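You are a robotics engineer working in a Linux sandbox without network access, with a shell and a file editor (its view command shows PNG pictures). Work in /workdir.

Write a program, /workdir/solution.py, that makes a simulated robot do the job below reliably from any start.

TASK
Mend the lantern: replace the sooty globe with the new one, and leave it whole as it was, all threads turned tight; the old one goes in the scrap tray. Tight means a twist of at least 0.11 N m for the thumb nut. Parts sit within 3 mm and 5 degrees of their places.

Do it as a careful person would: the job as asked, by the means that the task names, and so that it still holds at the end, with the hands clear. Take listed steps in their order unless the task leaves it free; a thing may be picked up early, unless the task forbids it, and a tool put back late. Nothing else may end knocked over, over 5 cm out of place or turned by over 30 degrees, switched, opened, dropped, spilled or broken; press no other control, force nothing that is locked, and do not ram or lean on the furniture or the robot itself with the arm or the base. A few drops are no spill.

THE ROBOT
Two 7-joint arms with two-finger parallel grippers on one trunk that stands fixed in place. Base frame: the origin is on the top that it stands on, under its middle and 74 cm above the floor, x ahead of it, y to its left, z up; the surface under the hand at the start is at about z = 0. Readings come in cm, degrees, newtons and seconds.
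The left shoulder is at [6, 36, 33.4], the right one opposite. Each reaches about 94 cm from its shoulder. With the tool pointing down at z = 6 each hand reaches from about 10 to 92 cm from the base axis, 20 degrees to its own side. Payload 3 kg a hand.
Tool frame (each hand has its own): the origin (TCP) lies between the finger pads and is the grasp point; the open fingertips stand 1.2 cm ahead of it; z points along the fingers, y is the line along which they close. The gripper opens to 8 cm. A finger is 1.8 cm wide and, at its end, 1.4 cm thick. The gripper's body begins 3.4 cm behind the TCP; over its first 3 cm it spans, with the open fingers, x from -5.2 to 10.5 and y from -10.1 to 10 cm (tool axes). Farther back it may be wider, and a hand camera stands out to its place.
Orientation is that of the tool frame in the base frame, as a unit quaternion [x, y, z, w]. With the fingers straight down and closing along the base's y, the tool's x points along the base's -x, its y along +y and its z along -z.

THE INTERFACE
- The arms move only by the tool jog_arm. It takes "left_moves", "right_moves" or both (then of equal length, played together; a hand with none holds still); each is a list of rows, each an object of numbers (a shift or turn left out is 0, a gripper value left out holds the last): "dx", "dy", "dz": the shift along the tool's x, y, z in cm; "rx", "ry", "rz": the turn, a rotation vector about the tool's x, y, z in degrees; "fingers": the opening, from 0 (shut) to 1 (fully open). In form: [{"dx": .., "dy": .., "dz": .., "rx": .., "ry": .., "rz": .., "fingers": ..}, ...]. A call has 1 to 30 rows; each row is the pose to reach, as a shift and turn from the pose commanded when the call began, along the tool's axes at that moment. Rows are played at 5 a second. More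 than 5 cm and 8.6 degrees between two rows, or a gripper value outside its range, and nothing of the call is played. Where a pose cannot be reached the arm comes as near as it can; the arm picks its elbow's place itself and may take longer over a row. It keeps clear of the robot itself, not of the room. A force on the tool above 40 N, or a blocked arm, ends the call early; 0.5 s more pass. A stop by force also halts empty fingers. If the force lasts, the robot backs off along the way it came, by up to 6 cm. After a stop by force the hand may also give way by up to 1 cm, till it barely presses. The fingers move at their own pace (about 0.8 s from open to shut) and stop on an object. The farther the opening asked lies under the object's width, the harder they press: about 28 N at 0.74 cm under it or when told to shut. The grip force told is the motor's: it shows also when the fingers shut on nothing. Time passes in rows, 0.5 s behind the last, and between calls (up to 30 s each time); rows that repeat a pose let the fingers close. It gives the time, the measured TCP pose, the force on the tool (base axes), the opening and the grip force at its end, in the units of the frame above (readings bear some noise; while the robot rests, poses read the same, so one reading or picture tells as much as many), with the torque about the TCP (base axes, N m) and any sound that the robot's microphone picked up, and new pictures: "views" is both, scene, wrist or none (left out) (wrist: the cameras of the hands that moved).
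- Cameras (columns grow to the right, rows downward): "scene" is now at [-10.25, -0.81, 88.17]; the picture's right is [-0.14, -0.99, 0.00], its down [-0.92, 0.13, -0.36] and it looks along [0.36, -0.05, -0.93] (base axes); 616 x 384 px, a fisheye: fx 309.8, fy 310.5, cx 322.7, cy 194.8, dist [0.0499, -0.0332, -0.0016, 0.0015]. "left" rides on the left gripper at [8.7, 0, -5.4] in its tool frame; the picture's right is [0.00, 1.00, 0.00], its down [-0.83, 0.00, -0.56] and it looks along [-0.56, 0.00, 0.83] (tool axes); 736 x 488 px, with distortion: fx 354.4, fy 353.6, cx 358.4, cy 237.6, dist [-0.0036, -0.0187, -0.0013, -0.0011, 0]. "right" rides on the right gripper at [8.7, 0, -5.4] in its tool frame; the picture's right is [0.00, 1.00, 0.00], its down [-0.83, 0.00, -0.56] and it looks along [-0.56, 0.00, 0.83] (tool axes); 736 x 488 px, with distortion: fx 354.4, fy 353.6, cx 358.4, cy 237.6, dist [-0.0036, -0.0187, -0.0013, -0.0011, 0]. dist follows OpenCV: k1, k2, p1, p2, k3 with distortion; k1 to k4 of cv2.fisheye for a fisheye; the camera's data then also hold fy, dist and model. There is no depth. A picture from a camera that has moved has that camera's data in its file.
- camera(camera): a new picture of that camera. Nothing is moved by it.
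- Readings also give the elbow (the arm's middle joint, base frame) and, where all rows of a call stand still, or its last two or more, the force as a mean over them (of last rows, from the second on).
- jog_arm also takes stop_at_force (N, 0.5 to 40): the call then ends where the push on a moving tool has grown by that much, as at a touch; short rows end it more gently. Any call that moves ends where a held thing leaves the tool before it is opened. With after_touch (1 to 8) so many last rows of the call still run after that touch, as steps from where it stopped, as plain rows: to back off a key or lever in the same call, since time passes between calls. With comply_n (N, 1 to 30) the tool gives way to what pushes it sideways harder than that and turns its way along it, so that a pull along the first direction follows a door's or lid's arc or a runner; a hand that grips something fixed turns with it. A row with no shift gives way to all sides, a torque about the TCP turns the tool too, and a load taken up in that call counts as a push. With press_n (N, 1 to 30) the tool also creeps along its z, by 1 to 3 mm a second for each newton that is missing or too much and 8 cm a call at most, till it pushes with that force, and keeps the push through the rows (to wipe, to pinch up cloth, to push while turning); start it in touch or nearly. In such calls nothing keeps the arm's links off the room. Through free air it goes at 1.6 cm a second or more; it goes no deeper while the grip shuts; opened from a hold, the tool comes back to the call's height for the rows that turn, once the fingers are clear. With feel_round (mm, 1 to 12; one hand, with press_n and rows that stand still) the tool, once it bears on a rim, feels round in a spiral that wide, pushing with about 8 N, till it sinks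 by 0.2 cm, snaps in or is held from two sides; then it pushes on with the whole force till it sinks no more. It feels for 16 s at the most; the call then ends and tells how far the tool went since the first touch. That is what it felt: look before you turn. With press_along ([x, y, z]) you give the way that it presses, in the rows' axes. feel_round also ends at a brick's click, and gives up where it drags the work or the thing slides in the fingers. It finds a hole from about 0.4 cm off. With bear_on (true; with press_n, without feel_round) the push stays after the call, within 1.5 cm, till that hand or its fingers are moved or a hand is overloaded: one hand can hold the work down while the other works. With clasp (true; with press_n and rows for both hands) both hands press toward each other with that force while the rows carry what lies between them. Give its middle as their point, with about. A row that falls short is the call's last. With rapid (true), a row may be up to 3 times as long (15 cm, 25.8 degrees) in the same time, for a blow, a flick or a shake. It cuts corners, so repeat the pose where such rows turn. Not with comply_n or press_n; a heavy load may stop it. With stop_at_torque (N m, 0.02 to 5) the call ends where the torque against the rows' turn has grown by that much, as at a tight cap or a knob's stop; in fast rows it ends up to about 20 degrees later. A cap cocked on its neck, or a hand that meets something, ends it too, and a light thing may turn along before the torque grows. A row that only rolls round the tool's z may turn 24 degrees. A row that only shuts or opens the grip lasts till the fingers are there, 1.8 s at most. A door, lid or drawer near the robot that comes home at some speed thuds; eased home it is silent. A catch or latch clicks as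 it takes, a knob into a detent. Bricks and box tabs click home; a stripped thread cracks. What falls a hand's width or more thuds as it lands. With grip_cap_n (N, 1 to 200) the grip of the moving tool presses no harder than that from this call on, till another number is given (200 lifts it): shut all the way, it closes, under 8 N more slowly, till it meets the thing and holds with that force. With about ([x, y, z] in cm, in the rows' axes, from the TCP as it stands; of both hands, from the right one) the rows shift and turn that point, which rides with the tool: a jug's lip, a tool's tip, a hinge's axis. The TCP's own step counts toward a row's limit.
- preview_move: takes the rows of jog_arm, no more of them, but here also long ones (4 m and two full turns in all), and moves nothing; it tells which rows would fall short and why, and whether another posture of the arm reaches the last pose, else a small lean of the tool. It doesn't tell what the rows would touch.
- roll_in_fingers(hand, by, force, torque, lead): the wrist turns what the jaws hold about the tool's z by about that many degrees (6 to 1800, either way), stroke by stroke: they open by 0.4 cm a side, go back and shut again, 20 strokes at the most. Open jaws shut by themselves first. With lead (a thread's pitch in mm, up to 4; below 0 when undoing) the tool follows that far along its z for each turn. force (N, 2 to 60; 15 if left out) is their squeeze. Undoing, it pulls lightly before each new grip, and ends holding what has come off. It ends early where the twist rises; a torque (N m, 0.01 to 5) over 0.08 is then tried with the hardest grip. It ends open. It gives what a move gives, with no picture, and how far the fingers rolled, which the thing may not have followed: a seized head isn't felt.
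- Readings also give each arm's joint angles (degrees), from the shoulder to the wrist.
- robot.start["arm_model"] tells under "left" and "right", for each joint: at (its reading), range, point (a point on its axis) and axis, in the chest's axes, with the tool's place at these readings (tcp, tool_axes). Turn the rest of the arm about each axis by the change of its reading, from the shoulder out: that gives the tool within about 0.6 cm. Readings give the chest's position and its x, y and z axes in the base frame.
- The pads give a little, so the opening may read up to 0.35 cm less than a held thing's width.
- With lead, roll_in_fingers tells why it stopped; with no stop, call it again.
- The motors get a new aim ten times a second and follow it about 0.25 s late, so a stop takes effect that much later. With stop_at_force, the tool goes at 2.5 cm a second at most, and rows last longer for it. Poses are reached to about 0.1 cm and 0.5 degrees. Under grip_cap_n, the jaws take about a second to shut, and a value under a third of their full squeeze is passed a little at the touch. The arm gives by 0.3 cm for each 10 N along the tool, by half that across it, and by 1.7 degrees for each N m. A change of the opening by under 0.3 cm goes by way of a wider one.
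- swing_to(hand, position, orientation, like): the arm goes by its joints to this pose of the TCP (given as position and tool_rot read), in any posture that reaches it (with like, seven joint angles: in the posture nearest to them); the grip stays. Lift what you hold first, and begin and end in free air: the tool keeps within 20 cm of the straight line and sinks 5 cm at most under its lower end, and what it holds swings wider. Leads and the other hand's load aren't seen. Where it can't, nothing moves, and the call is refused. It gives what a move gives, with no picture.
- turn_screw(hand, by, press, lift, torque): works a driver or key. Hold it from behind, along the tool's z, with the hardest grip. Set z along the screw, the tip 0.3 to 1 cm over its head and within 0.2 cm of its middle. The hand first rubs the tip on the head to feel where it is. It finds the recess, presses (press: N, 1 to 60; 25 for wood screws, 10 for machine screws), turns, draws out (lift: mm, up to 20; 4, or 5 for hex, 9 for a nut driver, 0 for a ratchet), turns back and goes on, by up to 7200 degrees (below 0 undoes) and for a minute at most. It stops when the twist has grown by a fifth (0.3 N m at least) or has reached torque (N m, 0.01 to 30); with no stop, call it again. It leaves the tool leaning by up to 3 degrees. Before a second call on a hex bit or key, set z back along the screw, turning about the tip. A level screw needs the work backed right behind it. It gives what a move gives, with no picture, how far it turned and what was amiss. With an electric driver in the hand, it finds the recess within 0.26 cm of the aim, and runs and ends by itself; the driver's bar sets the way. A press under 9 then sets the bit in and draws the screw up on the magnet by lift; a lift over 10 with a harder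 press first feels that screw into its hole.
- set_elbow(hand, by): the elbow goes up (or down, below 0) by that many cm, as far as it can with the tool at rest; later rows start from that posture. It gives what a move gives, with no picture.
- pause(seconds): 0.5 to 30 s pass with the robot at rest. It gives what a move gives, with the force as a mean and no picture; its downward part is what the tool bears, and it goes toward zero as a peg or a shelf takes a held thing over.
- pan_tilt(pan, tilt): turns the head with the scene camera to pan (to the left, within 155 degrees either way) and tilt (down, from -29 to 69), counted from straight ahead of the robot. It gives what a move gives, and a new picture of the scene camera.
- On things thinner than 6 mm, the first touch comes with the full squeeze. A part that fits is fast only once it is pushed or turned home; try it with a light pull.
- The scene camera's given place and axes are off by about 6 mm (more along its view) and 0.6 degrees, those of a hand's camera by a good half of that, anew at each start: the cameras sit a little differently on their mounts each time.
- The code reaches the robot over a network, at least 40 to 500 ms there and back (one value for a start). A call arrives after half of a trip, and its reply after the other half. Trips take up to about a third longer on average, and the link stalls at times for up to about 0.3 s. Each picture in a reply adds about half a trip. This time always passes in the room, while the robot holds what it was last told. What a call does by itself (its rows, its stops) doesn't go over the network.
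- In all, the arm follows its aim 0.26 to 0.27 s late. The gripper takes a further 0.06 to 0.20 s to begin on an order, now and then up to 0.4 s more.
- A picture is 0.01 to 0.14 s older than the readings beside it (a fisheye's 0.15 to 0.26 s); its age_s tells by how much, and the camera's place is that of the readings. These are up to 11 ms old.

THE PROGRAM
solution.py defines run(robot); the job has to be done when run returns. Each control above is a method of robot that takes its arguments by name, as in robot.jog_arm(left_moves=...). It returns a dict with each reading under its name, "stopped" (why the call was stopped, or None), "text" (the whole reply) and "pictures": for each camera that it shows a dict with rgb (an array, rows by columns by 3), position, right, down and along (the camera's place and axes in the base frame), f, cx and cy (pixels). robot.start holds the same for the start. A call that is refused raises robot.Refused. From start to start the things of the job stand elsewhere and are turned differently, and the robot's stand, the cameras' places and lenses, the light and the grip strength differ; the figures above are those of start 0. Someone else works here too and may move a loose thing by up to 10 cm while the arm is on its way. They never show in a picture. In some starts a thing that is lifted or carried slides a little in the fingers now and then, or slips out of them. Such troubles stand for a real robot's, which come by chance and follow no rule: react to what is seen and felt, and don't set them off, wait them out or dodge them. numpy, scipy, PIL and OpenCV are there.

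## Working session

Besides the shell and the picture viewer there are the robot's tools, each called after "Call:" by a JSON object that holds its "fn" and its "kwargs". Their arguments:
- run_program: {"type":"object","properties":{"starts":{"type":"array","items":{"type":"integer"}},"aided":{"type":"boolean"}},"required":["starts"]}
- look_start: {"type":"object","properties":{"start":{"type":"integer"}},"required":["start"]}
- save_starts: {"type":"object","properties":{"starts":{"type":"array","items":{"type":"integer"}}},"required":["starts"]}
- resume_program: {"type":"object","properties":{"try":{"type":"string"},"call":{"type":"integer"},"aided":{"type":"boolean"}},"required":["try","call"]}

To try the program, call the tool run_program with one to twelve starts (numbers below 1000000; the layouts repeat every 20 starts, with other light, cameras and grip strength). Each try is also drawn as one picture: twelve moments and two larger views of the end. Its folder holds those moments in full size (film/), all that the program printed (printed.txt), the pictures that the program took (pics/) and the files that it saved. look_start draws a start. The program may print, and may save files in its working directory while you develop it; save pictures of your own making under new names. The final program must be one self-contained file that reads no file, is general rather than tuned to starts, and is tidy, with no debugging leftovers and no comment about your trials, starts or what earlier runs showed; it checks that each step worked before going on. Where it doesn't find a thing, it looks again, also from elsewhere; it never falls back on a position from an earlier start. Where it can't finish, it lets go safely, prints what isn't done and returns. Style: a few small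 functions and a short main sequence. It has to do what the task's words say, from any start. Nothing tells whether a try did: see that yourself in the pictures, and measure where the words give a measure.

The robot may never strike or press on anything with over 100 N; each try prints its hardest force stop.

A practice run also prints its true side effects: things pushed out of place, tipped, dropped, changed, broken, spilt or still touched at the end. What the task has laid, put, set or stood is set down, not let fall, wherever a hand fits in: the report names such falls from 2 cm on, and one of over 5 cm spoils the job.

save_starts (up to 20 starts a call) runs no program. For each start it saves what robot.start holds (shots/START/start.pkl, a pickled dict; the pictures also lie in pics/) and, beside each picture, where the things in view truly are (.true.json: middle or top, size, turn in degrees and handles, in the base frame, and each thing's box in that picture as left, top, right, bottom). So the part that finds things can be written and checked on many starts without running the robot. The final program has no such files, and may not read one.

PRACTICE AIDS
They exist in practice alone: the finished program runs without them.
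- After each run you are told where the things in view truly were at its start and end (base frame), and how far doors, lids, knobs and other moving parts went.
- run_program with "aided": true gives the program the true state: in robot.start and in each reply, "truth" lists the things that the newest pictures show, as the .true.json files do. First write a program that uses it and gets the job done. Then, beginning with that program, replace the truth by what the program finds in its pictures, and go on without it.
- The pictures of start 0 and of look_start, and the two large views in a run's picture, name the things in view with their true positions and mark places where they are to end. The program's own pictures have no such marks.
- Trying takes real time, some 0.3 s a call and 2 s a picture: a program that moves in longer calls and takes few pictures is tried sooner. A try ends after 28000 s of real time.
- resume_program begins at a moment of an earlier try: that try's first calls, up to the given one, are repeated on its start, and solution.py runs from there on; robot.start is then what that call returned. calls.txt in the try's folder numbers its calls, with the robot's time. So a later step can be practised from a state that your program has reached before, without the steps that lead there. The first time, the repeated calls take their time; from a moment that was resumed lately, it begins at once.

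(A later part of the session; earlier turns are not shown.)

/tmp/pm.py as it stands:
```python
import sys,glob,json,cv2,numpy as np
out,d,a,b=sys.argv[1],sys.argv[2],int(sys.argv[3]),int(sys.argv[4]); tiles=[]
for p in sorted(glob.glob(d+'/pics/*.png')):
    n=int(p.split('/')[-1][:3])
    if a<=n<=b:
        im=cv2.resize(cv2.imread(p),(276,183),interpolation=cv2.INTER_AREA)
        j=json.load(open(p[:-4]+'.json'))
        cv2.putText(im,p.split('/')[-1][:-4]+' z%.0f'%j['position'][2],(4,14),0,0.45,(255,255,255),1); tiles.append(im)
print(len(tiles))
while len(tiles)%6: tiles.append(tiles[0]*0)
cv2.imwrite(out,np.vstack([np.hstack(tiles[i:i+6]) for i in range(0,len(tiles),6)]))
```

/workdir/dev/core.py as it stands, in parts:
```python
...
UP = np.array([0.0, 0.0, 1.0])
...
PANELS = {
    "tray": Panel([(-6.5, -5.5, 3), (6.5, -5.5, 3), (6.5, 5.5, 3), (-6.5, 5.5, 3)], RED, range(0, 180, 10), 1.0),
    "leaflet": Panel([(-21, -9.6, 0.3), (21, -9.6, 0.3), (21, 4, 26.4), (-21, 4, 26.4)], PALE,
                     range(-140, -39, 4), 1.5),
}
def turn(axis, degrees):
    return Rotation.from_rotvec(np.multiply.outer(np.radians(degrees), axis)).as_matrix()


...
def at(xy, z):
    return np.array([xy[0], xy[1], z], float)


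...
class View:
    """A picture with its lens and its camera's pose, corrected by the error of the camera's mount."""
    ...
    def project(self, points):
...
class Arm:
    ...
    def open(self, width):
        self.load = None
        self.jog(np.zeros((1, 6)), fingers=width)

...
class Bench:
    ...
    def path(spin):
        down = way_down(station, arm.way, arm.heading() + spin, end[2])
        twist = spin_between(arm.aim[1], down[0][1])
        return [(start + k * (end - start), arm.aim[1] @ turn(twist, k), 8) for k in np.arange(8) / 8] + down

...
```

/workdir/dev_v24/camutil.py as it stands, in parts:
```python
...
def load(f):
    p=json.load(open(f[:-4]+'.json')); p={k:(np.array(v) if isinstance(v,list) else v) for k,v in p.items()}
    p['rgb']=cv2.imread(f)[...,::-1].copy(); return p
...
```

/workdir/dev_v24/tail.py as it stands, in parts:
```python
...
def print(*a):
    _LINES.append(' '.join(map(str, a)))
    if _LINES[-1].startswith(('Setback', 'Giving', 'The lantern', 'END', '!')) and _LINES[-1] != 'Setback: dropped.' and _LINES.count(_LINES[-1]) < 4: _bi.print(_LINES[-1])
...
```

View /tmp/m119.png

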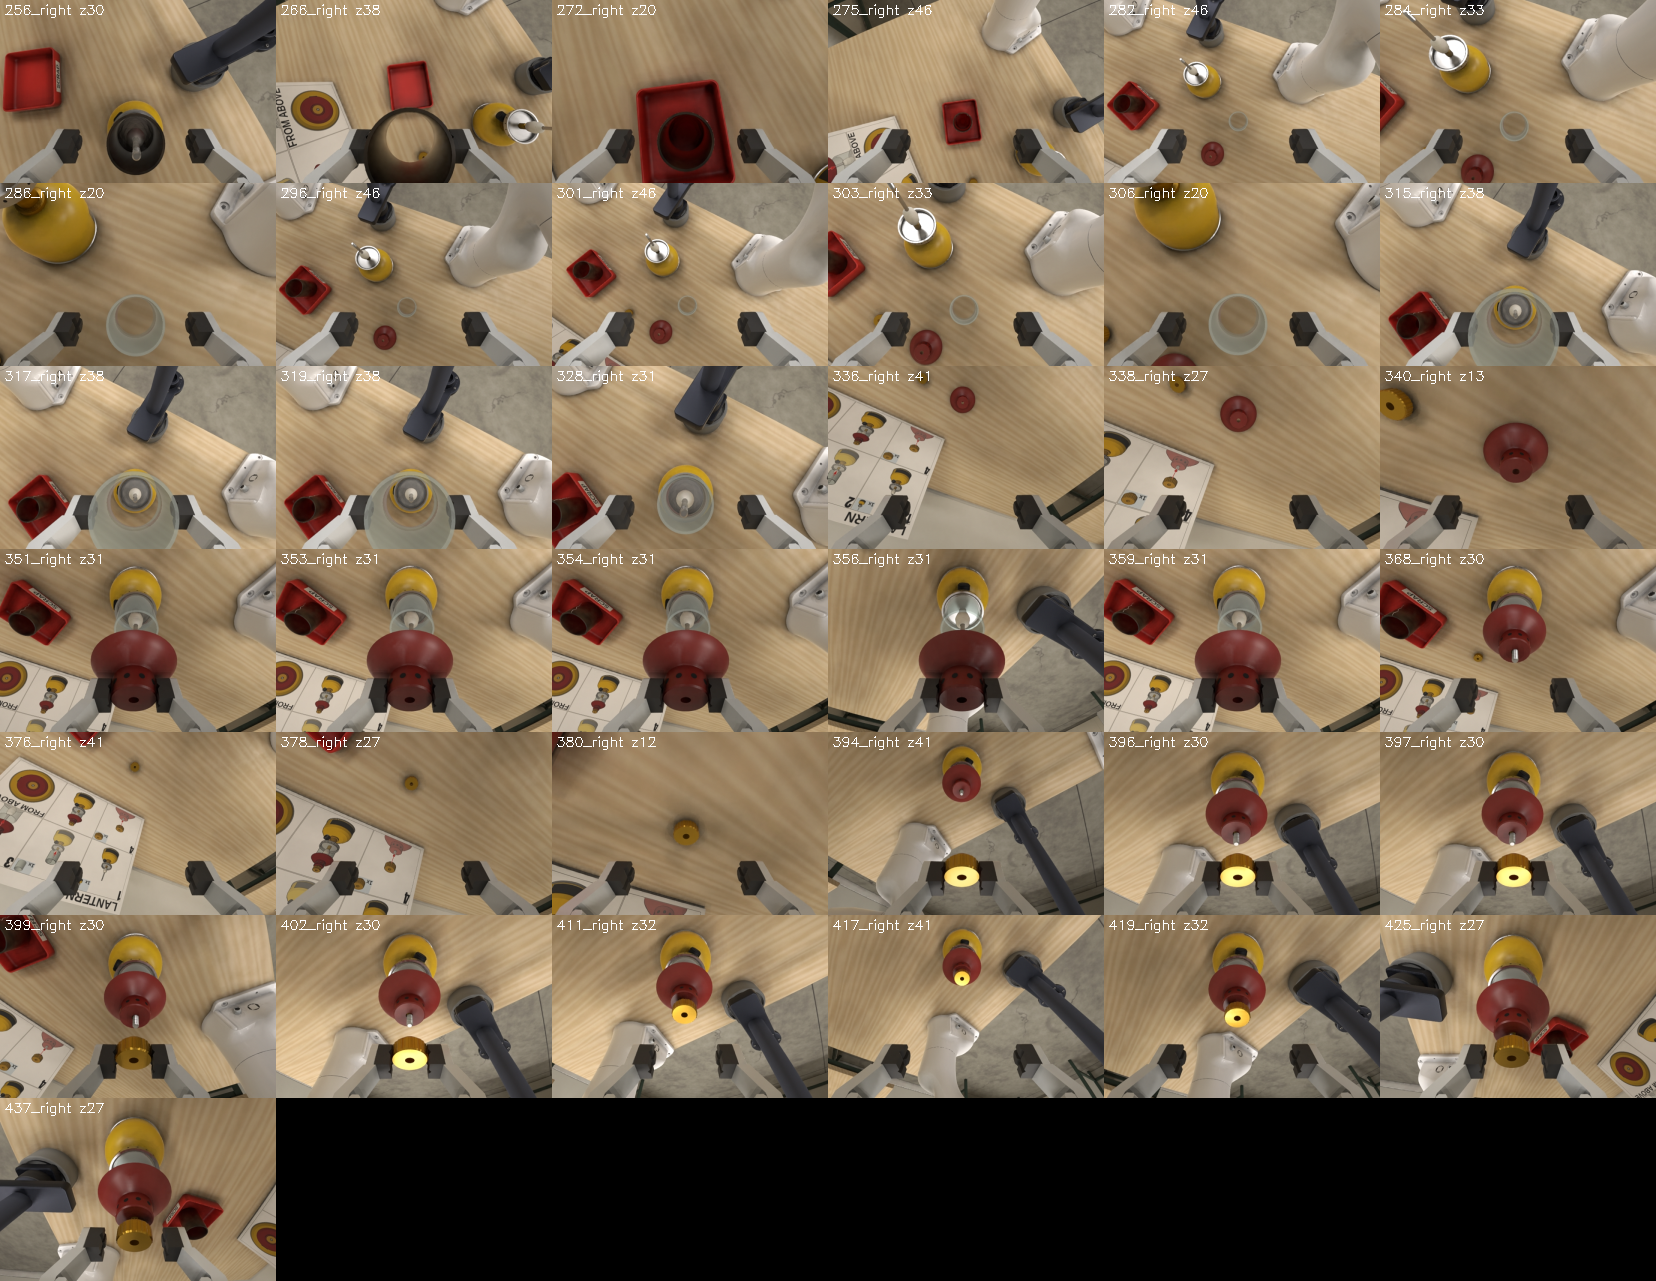

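Call:
{"fn": "run_program", "kwargs": {"starts": [120,121,122,123,124,125,126,127,128,129], "aided": false}}

```text
start 120: the program ran to its end; ended at 851 s after 566 calls; force stops 0; side effects: none; picture: runs/036_start120/film.png
truly, at the start (base frame, cm): gas lantern middle [25.0, 5.0, 10.4], turned -98.0 degrees; new globe middle [10.4, 15.8, 3.1], turned 119.0 degrees; hood middle [25.0, 5.0, 17.7], turned -98.0 degrees; thumb nut middle [25.0, 5.0, 20.1], turned -98.0 degrees; sooty globe middle [25.0, 5.0, 13.5], turned -98.0 degrees; scrap tray top [26.4, -11.7, 0.4], turned -83.0 degrees; leaflet middle [56.8, -12.7, 13.3], turned -91.0 degrees
truly, at the end (base frame, cm): gas lantern middle [24.9, 4.7, 10.4], turned -107.0 degrees; new globe middle [24.9, 4.7, 13.5], turned 111.0 degrees; hood middle [25.0, 4.6, 17.7], turned -108.0 degrees; thumb nut middle [24.9, 4.7, 20.0], turned -52.0 degrees; sooty globe middle [26.1, -12.1, 3.5], turned -171.0 degrees; scrap tray top [26.4, -11.7, 0.4], turned -83.0 degrees
The thumb nut holds a twist of 0.19 N m.
The lantern is mended.

start 121: the program ran to its end; ended at 786 s after 527 calls; force stops 0; side effects: none; picture: runs/036_start121/film.png
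truly, at the start (base frame, cm): gas lantern middle [30.2, 20.5, 10.4], turned -88.0 degrees; new globe middle [32.6, 35.6, 3.1], turned -84.0 degrees; hood middle [30.2, 20.5, 17.7], turned -88.0 degrees; thumb nut middle [30.2, 20.5, 20.1], turned -88.0 degrees; sooty globe middle [30.2, 20.5, 13.5], turned -88.0 degrees; scrap tray top [20.5, 4.0, 0.4], turned -119.0 degrees; leaflet middle [56.7, 4.7, 13.3], turned -111.0 degrees
truly, at the end (base frame, cm): gas lantern middle [30.2, 20.5, 10.4], turned -106.0 degrees; new globe middle [30.2, 20.4, 13.5], turned -104.0 degrees; hood middle [30.1, 20.5, 17.7], turned 126.0 degrees; thumb nut middle [30.2, 20.5, 20.0], turned 139.0 degrees; sooty globe middle [20.9, 4.0, 3.5], turned -86.0 degrees; scrap tray top [20.5, 4.0, 0.4], turned -119.0 degrees
The thumb nut holds a twist of 0.17 N m.
The lantern is mended.

start 122: the program ran to its end; ended at 909 s after 521 calls; force stops 0; side effects: none; picture: runs/036_start122/film.png
truly, at the start (base frame, cm): gas lantern middle [35.7, 2.6, 10.4], turned -96.0 degrees; new globe middle [19.8, 10.5, 3.1], turned 79.0 degrees; hood middle [35.7, 2.6, 17.7], turned -96.0 degrees; thumb nut middle [35.7, 2.6, 20.1], turned -96.0 degrees; sooty globe middle [35.7, 2.6, 13.5], turned -96.0 degrees; scrap tray top [19.6, -4.9, 0.4], turned -84.0 degrees; leaflet middle [53.8, -28.9, 13.3], turned -107.0 degrees
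truly, at the end (base frame, cm): gas lantern middle [35.3, 2.6, 10.4], turned -93.0 degrees; new globe middle [35.4, 2.6, 13.5], turned 78.0 degrees; hood middle [35.3, 2.6, 17.7], turned -154.0 degrees; thumb nut middle [35.3, 2.6, 20.0], turned -129.0 degrees; sooty globe middle [20.0, -5.0, 3.5], turned -107.0 degrees; scrap tray top [19.6, -4.9, 0.4], turned -84.0 degrees
The thumb nut holds a twist of 0.23 N m.
The lantern is mended.

start 123: the program ran to its end; ended at 971 s after 516 calls; force stops 0; side effects: none; picture: runs/036_start123/film.png
truly, at the start (base frame, cm): gas lantern middle [16.1, 16.3, 10.4], turned -88.0 degrees; new globe middle [18.1, 28.7, 3.1], turned 130.0 degrees; hood middle [16.1, 16.3, 17.7], turned -88.0 degrees; thumb nut middle [16.1, 16.3, 20.1], turned -88.0 degrees; sooty globe middle [16.1, 16.3, 13.5], turned -88.0 degrees; scrap tray top [19.4, -6.8, 0.4], turned -91.0 degrees; leaflet middle [44.5, 3.9, 13.3], turned -83.0 degrees
truly, at the end (base frame, cm): gas lantern middle [16.3, 16.0, 10.4], turned -90.0 degrees; new globe middle [16.4, 16.0, 13.5], turned 125.0 degrees; hood middle [16.4, 16.0, 17.7], turned -99.0 degrees; thumb nut middle [16.3, 16.0, 20.0], turned 4.0 degrees; sooty globe middle [19.1, -7.1, 3.5], turned -85.0 degrees; scrap tray top [19.4, -6.8, 0.4], turned -91.0 degrees
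Setback: the left hand was stopped on its way.
The thumb nut holds a twist of 0.18 N m.
The lantern is mended.

start 124: the program ran to its end; ended at 818 s after 491 calls; force stops 0; side effects: none; picture: runs/036_start124/film.png
truly, at the start (base frame, cm): gas lantern middle [26.6, 16.5, 10.4], turned -97.0 degrees; new globe middle [41.5, 27.6, 3.1], turned 26.0 degrees; hood middle [26.6, 16.5, 17.7], turned -97.0 degrees; thumb nut middle [26.6, 16.5, 20.1], turned -97.0 degrees; sooty globe middle [26.6, 16.5, 13.5], turned -97.0 degrees; scrap tray top [21.1, -0.1, 0.4], turned -91.0 degrees; leaflet middle [59.4, -11.7, 13.3], turned -104.0 degrees
truly, at the end (base frame, cm): gas lantern middle [26.5, 16.9, 10.4], turned -100.0 degrees; new globe middle [26.5, 16.9, 13.5], turned 6.0 degrees; hood middle [26.4, 16.9, 17.7], turned -98.0 degrees; thumb nut middle [26.5, 16.9, 20.0], turned -117.0 degrees; sooty globe middle [21.0, 0.0, 3.5], turned -109.0 degrees; scrap tray top [21.1, -0.1, 0.4], turned -91.0 degrees
The thumb nut holds a twist of 0.18 N m.
The lantern is mended.

start 125: the program ran to its end; ended at 920 s after 501 calls; force stops 0; side effects: none; picture: runs/036_start125/film.png
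truly, at the start (base frame, cm): gas lantern middle [21.7, 21.9, 10.4], turned -117.0 degrees; new globe middle [29.0, 34.9, 3.1], turned 137.0 degrees; hood middle [21.7, 21.9, 17.7], turned -117.0 degrees; thumb nut middle [21.7, 21.9, 20.1], turned -117.0 degrees; sooty globe middle [21.7, 21.9, 13.5], turned -117.0 degrees; scrap tray top [13.3, 0.1, 0.4], turned -81.0 degrees; leaflet middle [59.8, -5.2, 13.3], turned -93.0 degrees
truly, at the end (base frame, cm): gas lantern middle [21.7, 22.1, 10.4], turned -118.0 degrees; new globe middle [21.6, 22.1, 13.5], turned 116.0 degrees; hood middle [21.7, 22.1, 17.7], turned -117.0 degrees; thumb nut middle [21.7, 22.1, 20.0], turned -177.0 degrees; sooty globe middle [13.2, 0.1, 3.5], turned -111.0 degrees; scrap tray top [13.3, 0.1, 0.4], turned -81.0 degrees
The thumb nut holds a twist of 0.17 N m.
The lantern is mended.

start 126: the program ran to its end; ended at 733 s after 501 calls; force stops 0; side effects: none; picture: runs/036_start126/film.png
truly, at the start (base frame, cm): gas lantern middle [22.0, 19.6, 10.4], turned -68.0 degrees; new globe middle [51.2, 17.6, 3.1], turned 146.0 degrees; hood middle [22.0, 19.6, 17.7], turned -68.0 degrees; thumb nut middle [22.0, 19.6, 20.1], turned -68.0 degrees; sooty globe middle [22.0, 19.6, 13.5], turned -68.0 degrees; scrap tray top [32.5, -9.7, 0.4], turned -97.0 degrees; leaflet middle [54.9, -16.6, 13.3], turned -97.0 degrees
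truly, at the end (base frame, cm): gas lantern middle [22.2, 19.8, 10.4], turned -81.0 degrees; new globe middle [22.2, 19.8, 13.5], turned -174.0 degrees; hood middle [22.2, 19.8, 17.7], turned -85.0 degrees; thumb nut middle [22.2, 19.8, 20.0], turned -115.0 degrees; sooty globe middle [32.0, -10.1, 3.5], turned -5.0 degrees
The thumb nut holds a twist of 0.17 N m.
The lantern is mended.

start 127: the program ran to its end; ended at 737 s after 474 calls; force stops 0; side effects: none; picture: runs/036_start127/film.png
truly, at the start (base frame, cm): gas lantern middle [24.2, 9.6, 10.4], turned -114.0 degrees; new globe middle [37.2, 14.1, 3.1], turned 128.0 degrees; hood middle [24.2, 9.6, 17.7], turned -114.0 degrees; thumb nut middle [24.2, 9.6, 20.1], turned -114.0 degrees; sooty globe middle [24.2, 9.6, 13.5], turned -114.0 degrees; scrap tray top [33.2, -16.5, 0.4], turned -60.0 degrees; leaflet middle [63.8, -20.8, 13.3], turned -91.0 degrees
truly, at the end (base frame, cm): gas lantern middle [23.8, 9.7, 10.4], turned -110.0 degrees; new globe middle [23.9, 9.7, 13.5], turned 126.0 degrees; hood middle [23.9, 9.6, 17.7], turned -115.0 degrees; thumb nut middle [23.8, 9.7, 20.0], turned -19.0 degrees; sooty globe middle [33.1, -16.9, 3.5], turned -108.0 degrees; scrap tray top [33.2, -16.5, 0.4], turned -60.0 degrees
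The thumb nut holds a twist of 0.17 N m.
The lantern is mended.

start 128: the program ran to its end; ended at 791 s after 502 calls; force stops 0; side effects: none; picture: runs/036_start128/film.png
truly, at the start (base frame, cm): gas lantern middle [39.2, 0.6, 10.4], turned -108.0 degrees; new globe middle [29.5, 19.4, 3.1], turned 5.0 degrees; hood middle [39.2, 0.6, 17.7], turned -108.0 degrees; thumb nut middle [39.2, 0.6, 20.1], turned -108.0 degrees; sooty globe middle [39.2, 0.6, 13.5], turned -108.0 degrees; scrap tray top [21.3, -10.5, 0.4], turned -56.0 degrees; leaflet middle [62.1, -21.5, 13.3], turned -93.0 degrees
truly, at the end (base frame, cm): gas lantern middle [39.4, 0.7, 10.4], turned -115.0 degrees; new globe middle [39.5, 0.6, 13.5], turned -7.0 degrees; hood middle [39.4, 0.7, 17.7], turned -117.0 degrees; thumb nut middle [39.4, 0.7, 20.0], turned -111.0 degrees; sooty globe middle [21.0, -10.0, 3.5], turned -102.0 degrees; scrap tray top [21.3, -10.5, 0.4], turned -56.0 degrees
The thumb nut holds a twist of 0.17 N m.
The lantern is mended.

start 129: the program ran to its end; ended at 944 s after 512 calls; force stops 0; side effects: none; picture: runs/036_start129/film.png
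truly, at the start (base frame, cm): gas lantern middle [22.1, -6.2, 10.4], turned -131.0 degrees; new globe middle [26.9, 11.9, 3.1], turned 64.0 degrees; hood middle [22.1, -6.2, 17.7], turned -131.0 degrees; thumb nut middle [22.1, -6.2, 20.1], turned -131.0 degrees; sooty globe middle [22.1, -6.2, 13.5], turned -131.0 degrees; scrap tray top [28.5, -26.9, 0.4], turned -75.0 degrees; leaflet middle [59.4, -21.4, 13.3], turned -92.0 degrees; scrap tray middle [28.5, -26.9, 1.5], turned -75.0 degrees
truly, at the end (base frame, cm): gas lantern middle [22.0, -6.7, 10.4], turned -142.0 degrees; new globe middle [22.0, -6.6, 13.5], turned 47.0 degrees; hood middle [22.0, -6.7, 17.7], turned -142.0 degrees; thumb nut middle [22.0, -6.7, 20.0], turned -86.0 degrees; sooty globe middle [29.1, -27.0, 3.5], turned -81.0 degrees; scrap tray top [28.5, -26.9, 0.4], turned -75.0 degrees
The thumb nut holds a twist of 0.17 N m.
The lantern is mended.
```

```bash
cd /workdir; python3 - <<'EOF'
import itertools
rows=[l.split() for l in open('runs/036_start123/calls.txt') if l[0].isdigit() or l.strip()[0].isdigit()]
out=[]
for k,g in itertools.groupby(rows,key=lambda r:r[3]):
    g=list(g); out.append(f"{g[0][0]}:{k[:3]}{len(g) if len(g)>1 else ''}")
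print(' '.join(out))
EOF
ls runs/036_start123/pics/*.png | sed 's/.*\///; s/.png//' | tr '\n' ' '
```

```text
1:jog2 3:swi9 12:pan 13:cam 14:pan 15:cam 16:swi6 22:pre 23:jog 24:cam 25:jog 26:cam 27:jog 28:cam 29:jog 30:cam 31:jog 32:cam 33:jog 34:cam 35:jog 36:cam 37:jog 38:swi12 50:pre 51:jog 52:cam 53:jog 54:cam 55:jog 56:cam 57:jog 58:cam 59:jog 60:cam 61:jog 62:cam 63:jog 64:cam 65:jog3 68:swi 69:pre 70:jog 71:cam 72:jog 73:cam 74:jog5 79:cam 80:jog16 96:cam 97:jog9 106:cam 107:jog8 115:cam 116:jog8 124:cam 125:jog8 133:cam 134:jog9 143:cam 144:jog9 153:cam 154:jog8 162:cam 163:jog7 170:cam 171:jog4 175:swi3 178:pre 179:jog4 183:cam 184:jog3 187:swi3 190:pre 191:jog 192:cam 193:jog 194:cam 195:jog6 201:swi2 203:pre 204:jog4 208:cam 209:jog3 212:swi12 224:pre 225:jog 226:cam 227:jog 228:cam 229:jog4 233:pre 234:jog3 237:cam 238:jog5 243:cam 244:jog 245:cam 246:jog2 248:swi2 250:pre 251:jog 252:cam 253:jog 254:cam 255:jog 256:cam 257:jog4 261:swi 262:pre 263:jog 264:cam 265:jog 266:cam 267:jog 268:cam 269:jog4 273:pre 274:jog3 277:cam 278:jog 279:cam 280:jog 281:cam 282:jog9 291:cam 292:jog3 295:swi11 306:pre 307:jog 308:cam 309:jog 310:cam 311:jog 312:cam 313:jog6 319:swi2 321:pre 322:jog 323:cam 324:jog 325:cam2 327:jog 328:cam 329:jog2 331:cam 332:jog7 339:cam 340:jog3 343:swi3 346:pre 347:jog 348:cam 349:jog 350:cam 351:jog 352:cam 353:jog6 359:swi3 362:pre 363:jog 364:cam 365:jog 366:cam2 368:jog 369:cam 370:jog2 372:cam 373:jog9 382:cam 383:jog2 385:swi 386:pre 387:jog 388:cam 389:jog 390:cam 391:jog5 396:cam 397:jog8 405:cam 406:jog9 415:cam 416:jog8 424:cam 425:jog9 434:cam 435:jog9 444:cam 445:jog9 454:cam 455:jog9 464:cam 465:jog13 478:cam 479:jog6 485:cam 486:jog21 507:cam 508:jog3 511:swi6
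000_left 000_right 000_scene 015_scene 016_scene 017_scene 018_scene 030_left 032_left 035_left 037_left 040_left 042_left 045_left 066_right 068_right 070_right 073_right 075_right 078_right 080_right 088_right 091_right 098_right 118_right 130_right 140_right 150_right 161_right 172_right 183_right 193_right 202_right 217_right 226_right 229_right 244_right 264_left 266_left 276_left 282_left 285_left 292_left 294_left 296_left 305_left 307_left 309_left 318_left 321_left 323_left 333_left 352_right 354_right 356_right 367_right 369_right 370_right 373_right 376_right 384_right 394_right 396_right 398_right 410_right 412_right 413_right 416_right 419_right 429_right 435_right 437_right 444_right 453_right 464_right 473_right 483_right 494_right 504_right 515_right 529_right 537_right 559_right 
```

View /workdir/runs/036_start123/film.png

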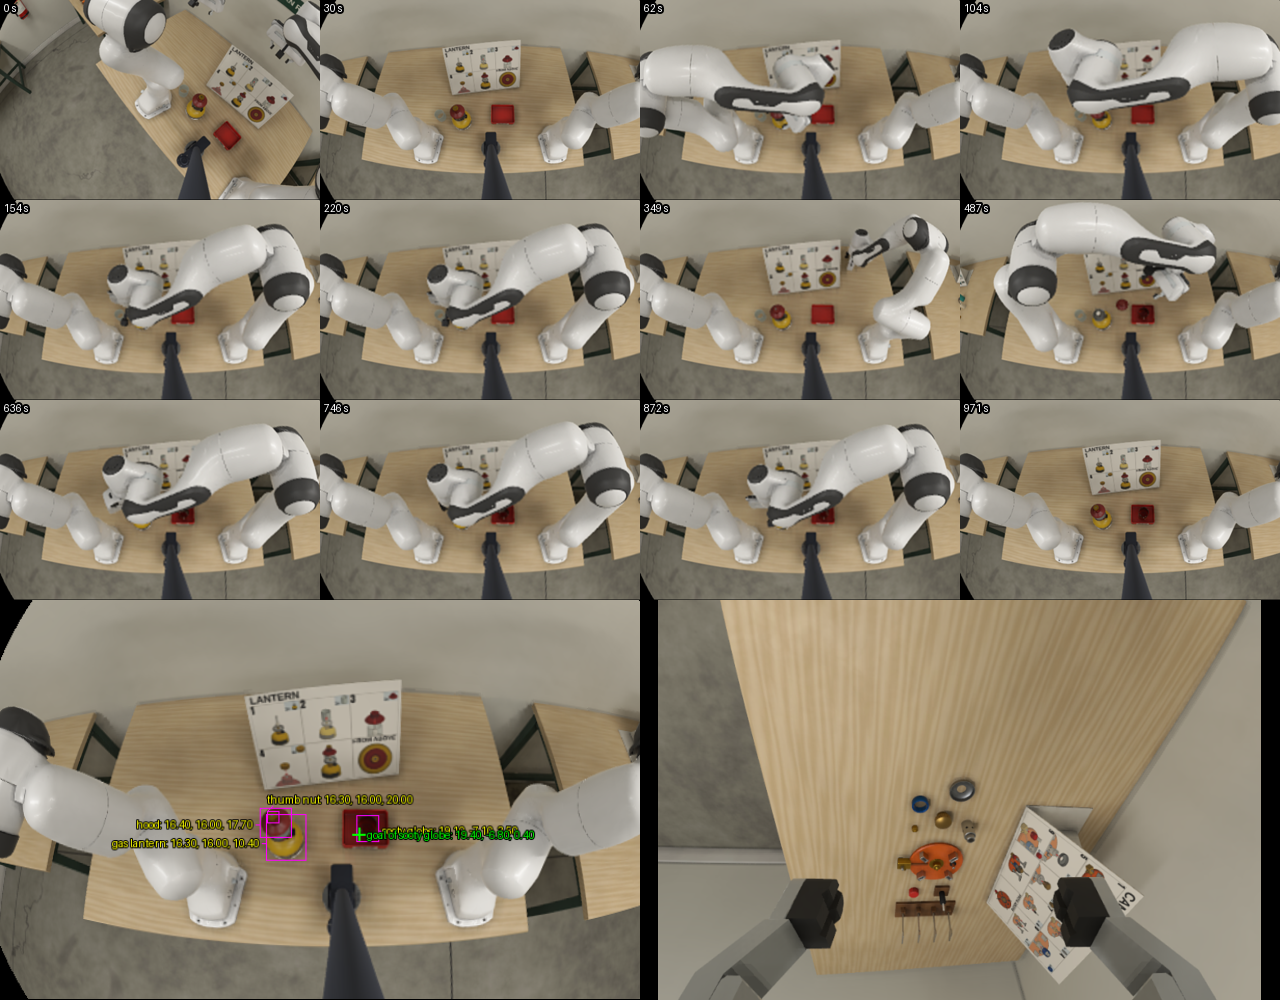

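```bash
cd /workdir; sed -n 254,274p runs/036_start123/calls.txt | tr '\n' ';'; python3 /tmp/pm.py /tmp/m123.png runs/036_start123 290 334; python3 - <<'EOF'
import json
for n in ('296','309'):
    j=json.load(open(f'runs/036_start123/pics/{n}_left.json')); print(n,j['position'],j['along'])
EOF
grep -l "hand was stopped" runs/03[0-3]_*/log.txt; for f in $(grep -l "hand was stopped" runs/03[0-3]_*/log.txt); do grep -B3 "hand was stopped" $f | cut -c1-260; done
```

```text
254 503.1 s camera;255 505.0 s jog_arm;256 505.4 s camera;257 506.9 s jog_arm;258 508.0 s jog_arm;259 510.5 s jog_arm;260 515.2 s jog_arm;261 517.1 s swing_to;262 517.5 s preview_move;263 518.8 s jog_arm;264 519.1 s camera;265 521.7 s jog_arm;266 522.1 s camera;267 524.6 s jog_arm;268 525.0 s camera;269 526.7 s jog_arm;270 529.4 s jog_arm;271 532.1 s jog_arm;272 533.8 s jog_arm;273 534.3 s preview_move;274 537.1 s jog_arm;10
296 [18.05, 28.7, 26.82] [-0.3684, -0.1711, -0.9139]
309 [15.66, 28.78, 19.5] [-0.1838, 0.0062, -0.983]
runs/030_start76/log.txt
runs/031_start83/log.txt
220  463.1 l swing<park               p[14.21 96.34 47.5 ] F[-0.4  0.   1.3] Mz-0.03 w7.99 g0.1 q7 -1 
! contact 221 ['swing', 'go_over'] [ 51.96 -30.31  34.92] ['the right wrist leant on something, up to 145 N', 'stopped (right hand): the arm was blocked (hand on something']
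221  467.4 r swing<go_over            p[ 51.96 -30.31  34.92] F[ 0.1  0.4 -0.7] Mz0.03 w7.97 g0.1 q7 -56 the right wrist leant on something, up to 145 N | stopped (right hand): the arm was blocked (hand on something outside); the commanded pose is now the meas
Setback: the right hand was stopped on its way.
--
223  471.5 r open<reach_for           p[ 51.95 -30.33  34.92] F[ 0.3  0.3 -0.4] Mz-0.01 w7.97 g0.0 q7 -56 
! contact 224 ['swing', 'go_over'] [ 51.97 -30.37  34.82] ['the right wrist leant on something, up to 40 N', 'stopped (right hand): the arm was blocked (hand on something']
224  473.0 r swing<go_over            p[ 51.97 -30.37  34.82] F[-0.6 -1.   0. ] Mz0.02 w7.97 g0.0 q7 -56 the right wrist leant on something, up to 40 N | stopped (right hand): the arm was blocked (hand on something outside); the commanded pose is now the measu
Setback: the right hand was stopped on its way.
--
226  477.0 r open<reach_for           p[ 51.98 -30.37  34.82] F[-0.3  0.7 -0.6] Mz0.01 w7.97 g0.0 q7 -56 the right wrist leant on something, up to 7 N
! contact 227 ['swing', 'go_over'] [ 51.95 -30.42  34.81] ['the right wrist leant on something, up to 36 N', 'stopped (right hand): the arm was blocked (hand on something']
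227  478.4 r swing<go_over            p[ 51.95 -30.42  34.81] F[0.3 0.  0. ] Mz0.01 w7.97 g0.1 q7 -56 the right wrist leant on something, up to 36 N | stopped (right hand): the arm was blocked (hand on something outside); the commanded pose is now the measured
Setback: the right hand was stopped on its way.
--
229  482.3 r open<reach_for           p[ 51.95 -30.42  34.81] F[-1.   0.3  0.3] Mz0.03 w7.97 g0.1 q7 -56 the right wrist leant on something, up to 5 N
! contact 230 ['swing', 'go_over'] [ 51.92 -30.52  34.75] ['the right wrist leant on something, up to 33 N', 'stopped (right hand): the arm was blocked (hand on something']
230  483.7 r swing<go_over            p[ 51.92 -30.52  34.75] F[0.  0.4 0.2] Mz-0.01 w7.97 g0.1 q7 -56 the right wrist leant on something, up to 33 N | stopped (right hand): the arm was blocked (hand on something outside); the commanded pose is now the measure
Setback: the right hand was stopped on its way.
--
232  487.6 r open<reach_for           p[ 51.92 -30.52  34.75] F[ 0.9  0.3 -0.5] Mz0.0 w7.97 g0.0 q7 -56 the right wrist leant on something, up to 5 N
! contact 233 ['swing', 'go_over'] [ 51.91 -30.55  34.64] ['the right wrist leant on something, up to 33 N', 'stopped (right hand): the arm was blocked (hand on something']
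233  489.0 r swing<go_over            p[ 51.91 -30.55  34.64] F[ 0.4  0.  -0.3] Mz0.01 w7.97 g0.0 q7 -56 the right wrist leant on something, up to 33 N | stopped (right hand): the arm was blocked (hand on something outside); the commanded pose is now the measu
Setback: the right hand was stopped on its way.
--
235  493.1 r open<reach_for           p[ 51.91 -30.55  34.64] F[-0.1 -0.1 -0.1] Mz0.01 w7.97 g0.0 q7 -56 the right wrist leant on something, up to 6 N
! contact 236 ['swing', 'go_over'] [ 51.87 -30.63  34.61] ['the right wrist leant on something, up to 32 N', 'stopped (right hand): the arm was blocked (hand on something']
236  494.6 r swing<go_over            p[ 51.87 -30.63  34.61] F[-0.2 -0.3 -0.4] Mz-0.03 w7.97 g0.2 q7 -56 the right wrist leant on something, up to 32 N | stopped (right hand): the arm was blocked (hand on something outside); the commanded pose is now the meas
Setback: the right hand was stopped on its way.
        fit examine v[39] new globe [18.09 28.64  0.    0.    0.  ] seen 0.94 err [-0.01 -0.06  0.  ] tilt 0 yaw 130.0
      sight v39 call 245 new globe True score 1.00 [18.09 28.64  0.  ] lie 0 0.0 true [18.1 28.7  0. ] tilt 0
246  419.1 l close_in<fetch           p[18.05 28.67 14.96] F[-0.9 -0.8 -0.3] Mz0.01 w7.96 g0.1 q7 7 left hand out of reach, approached as far as the arm can: row 1 (row 1: the arm would meet the robot's body; short by 2.2 cm and 0.0 degrees)
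Setback: the left hand was stopped on its way.
```

View /tmp/m123.png

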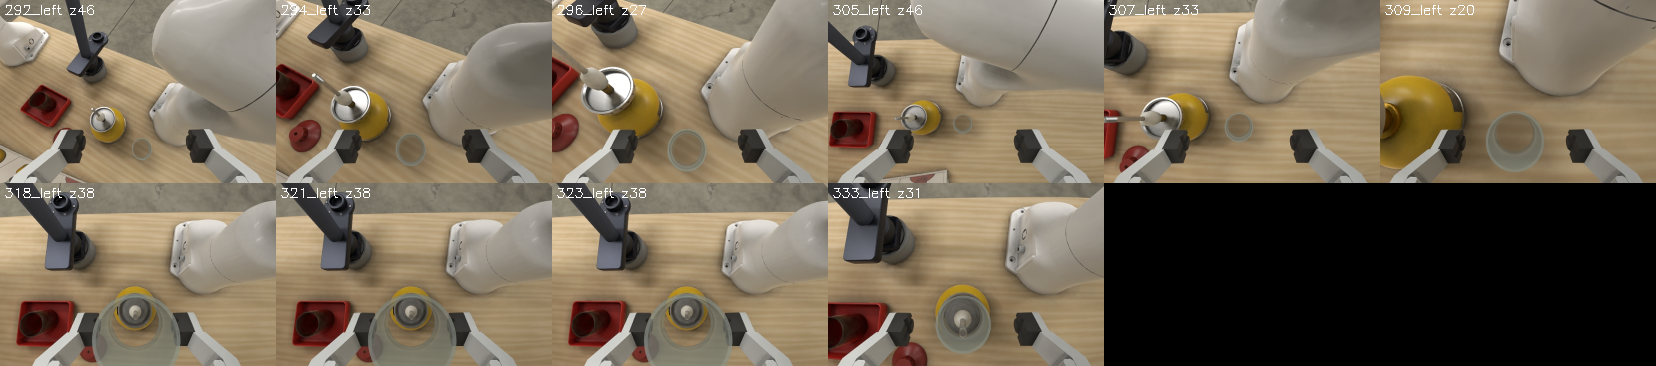

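```bash
cd /workdir; python3 - <<'EOF'
import glob,json,cv2,numpy as np,sys
sys.path.insert(0,'dev')
from core import *
true={'036_start123':((44.5,3.9),-83),'036_start121':((56.7,4.7),-111),'035_start116':((52.9,-8.1),-101),'035_start110':((50.8,-21.3),-81),'036_start128':((62.1,-21.5),-93),'035_start118':((52.4,-29.4),-89)}
best=[]
for d,(xy,h) in true.items():
    c=np.array(PANELS['leaflet'].corners,float)@turn(UP,h).T+at(xy,0)
    for f in glob.glob(f'runs/{d}/pics/*.json'):
        if 'scene' in f: continue
        j=json.load(open(f)); j['rgb']=np.zeros((4,4,3),np.uint8)
        try: v=View(j)
        except Exception as e: print(e, j.keys()); raise
        if (((c-v.eye)@v.axes)[:,2]<5).any(): continue
        n=np.cross(c[1]-c[0],c[3]-c[0])
        if n@(v.eye-c[0])<0: continue
        p=v.project(c); 
        a=cv2.intersectConvexConvex(np.float32(p),np.float32([(0,0),(736,0),(736,488),(0,488)]))[0]
        best.append((a*(a/abs(cv2.contourArea(np.float32(p))))**2,f,p))
best.sort(key=lambda b:-b[0]); T=[]
for a,f,p in best[:2]:
    print(a,f)
    H=cv2.getPerspectiveTransform(np.float32(p),np.float32([(20,620),(920,620),(920,20),(20,20)]))
    T.append(cv2.warpPerspective(cv2.imread(f[:-5]+'.png'),H,(940,640),flags=cv2.INTER_CUBIC))
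cv2.imwrite('/tmp/leaf.png',np.hstack(T))
EOF
md5sum solution.py runs/035_start110/solution.py runs/036_start129/solution.py; grep -n "#" solution.py | cut -c1-150; grep -n -i "trial\|earlier\|debug\|TODO\|start [0-9]" solution.py
```

```text
111893.64215861005 runs/036_start123/pics/352_right.json
111408.77359018961 runs/035_start118/pics/000_right.json
9c9de6097f31a6ad51774f77bdc3ed25  solution.py
9c9de6097f31a6ad51774f77bdc3ed25  runs/035_start110/solution.py
9c9de6097f31a6ad51774f77bdc3ed25  runs/036_start129/solution.py
17:# Weights on log RGB; across a real edge of that colour the weighted sum steps by more than 1.
20:# A contour is the outline of coaxial circles (radius, height); only the sharp circles are fitted.
30:# The whole profile (radius, height) of a part, and the tilts at which it can come to rest when it falls.
38:# Flat things: corners of the face that is looked for, its colour, and the headings that it may have.
87:# ---------------------------------------------------------------- seeing
248:# ---------------------------------------------------------------- room for the arms
253:# Balls (x, y, z, radius in the tool frame) that cover the hand with its camera, and the shut fingers.
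260:# A way down to a thing: the hand's lean and, down there, the fingers' opening and a further lean that the hand
261:# rocks by; the headings that it may have (None: any), whether the wrist must have room for a whole turn,
262:# and how many cm of room it is worth to get this way rather than another.
399:# ---------------------------------------------------------------- the arms
401:# seat: height of the foot on the lantern; catch: height at which it can hang up on its way there, sink: how much
402:# lower it is surely past that, play: how near it must be aimed; grip: height of the TCP over the foot, waist: the
403:# same if it has fallen over; opening, squeeze and width are those of the fingers, leans those of the hand.
413:GIVE = np.array([0.02, 0.02, 0.04])  # cm per N
569:# ---------------------------------------------------------------- what is where
748:# ---------------------------------------------------------------- getting there
903:# ---------------------------------------------------------------- handling the parts
1119:# ---------------------------------------------------------------- the thumb nut
1188:# ---------------------------------------------------------------- the job
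```

View /tmp/leaf.png

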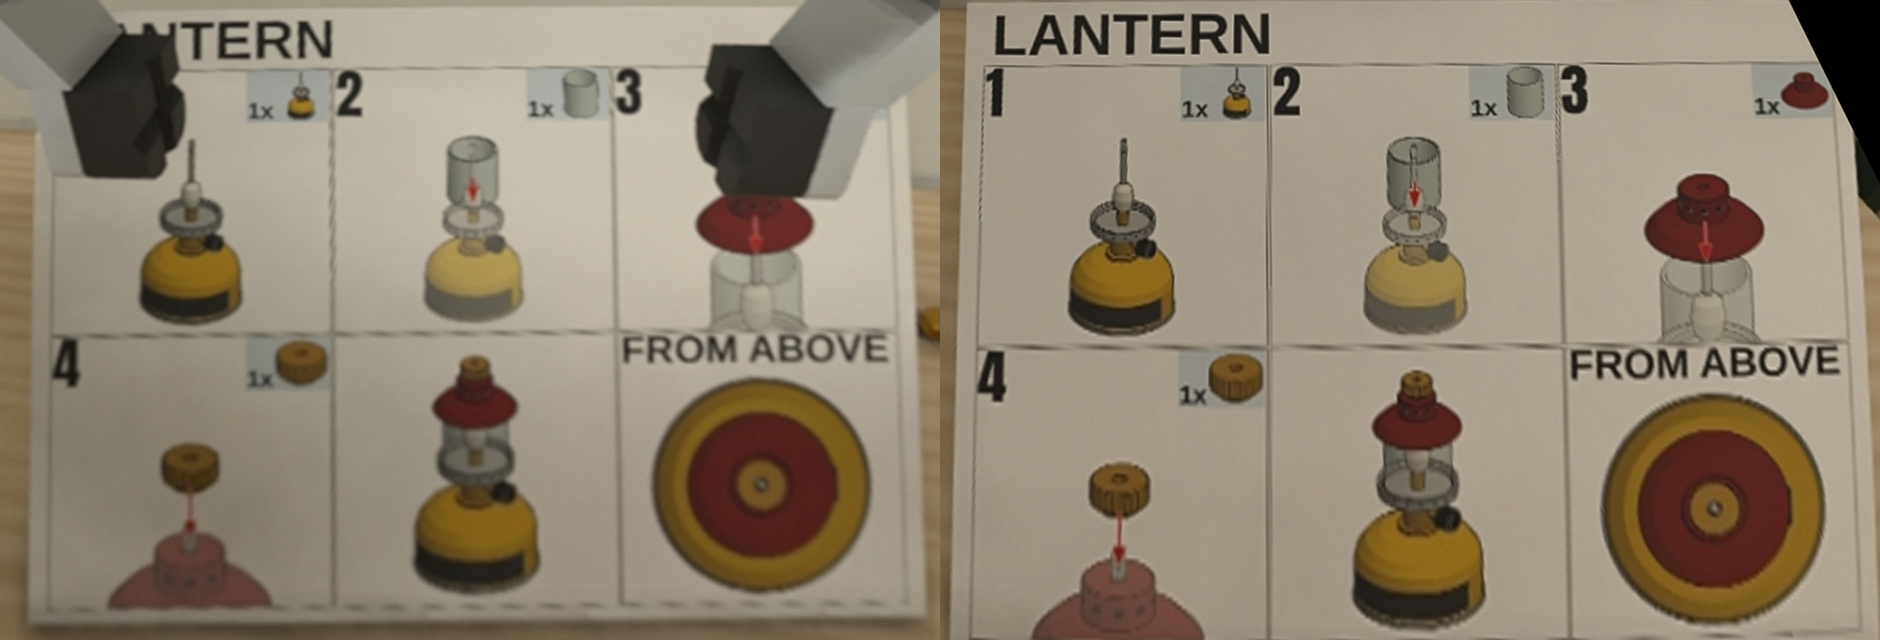

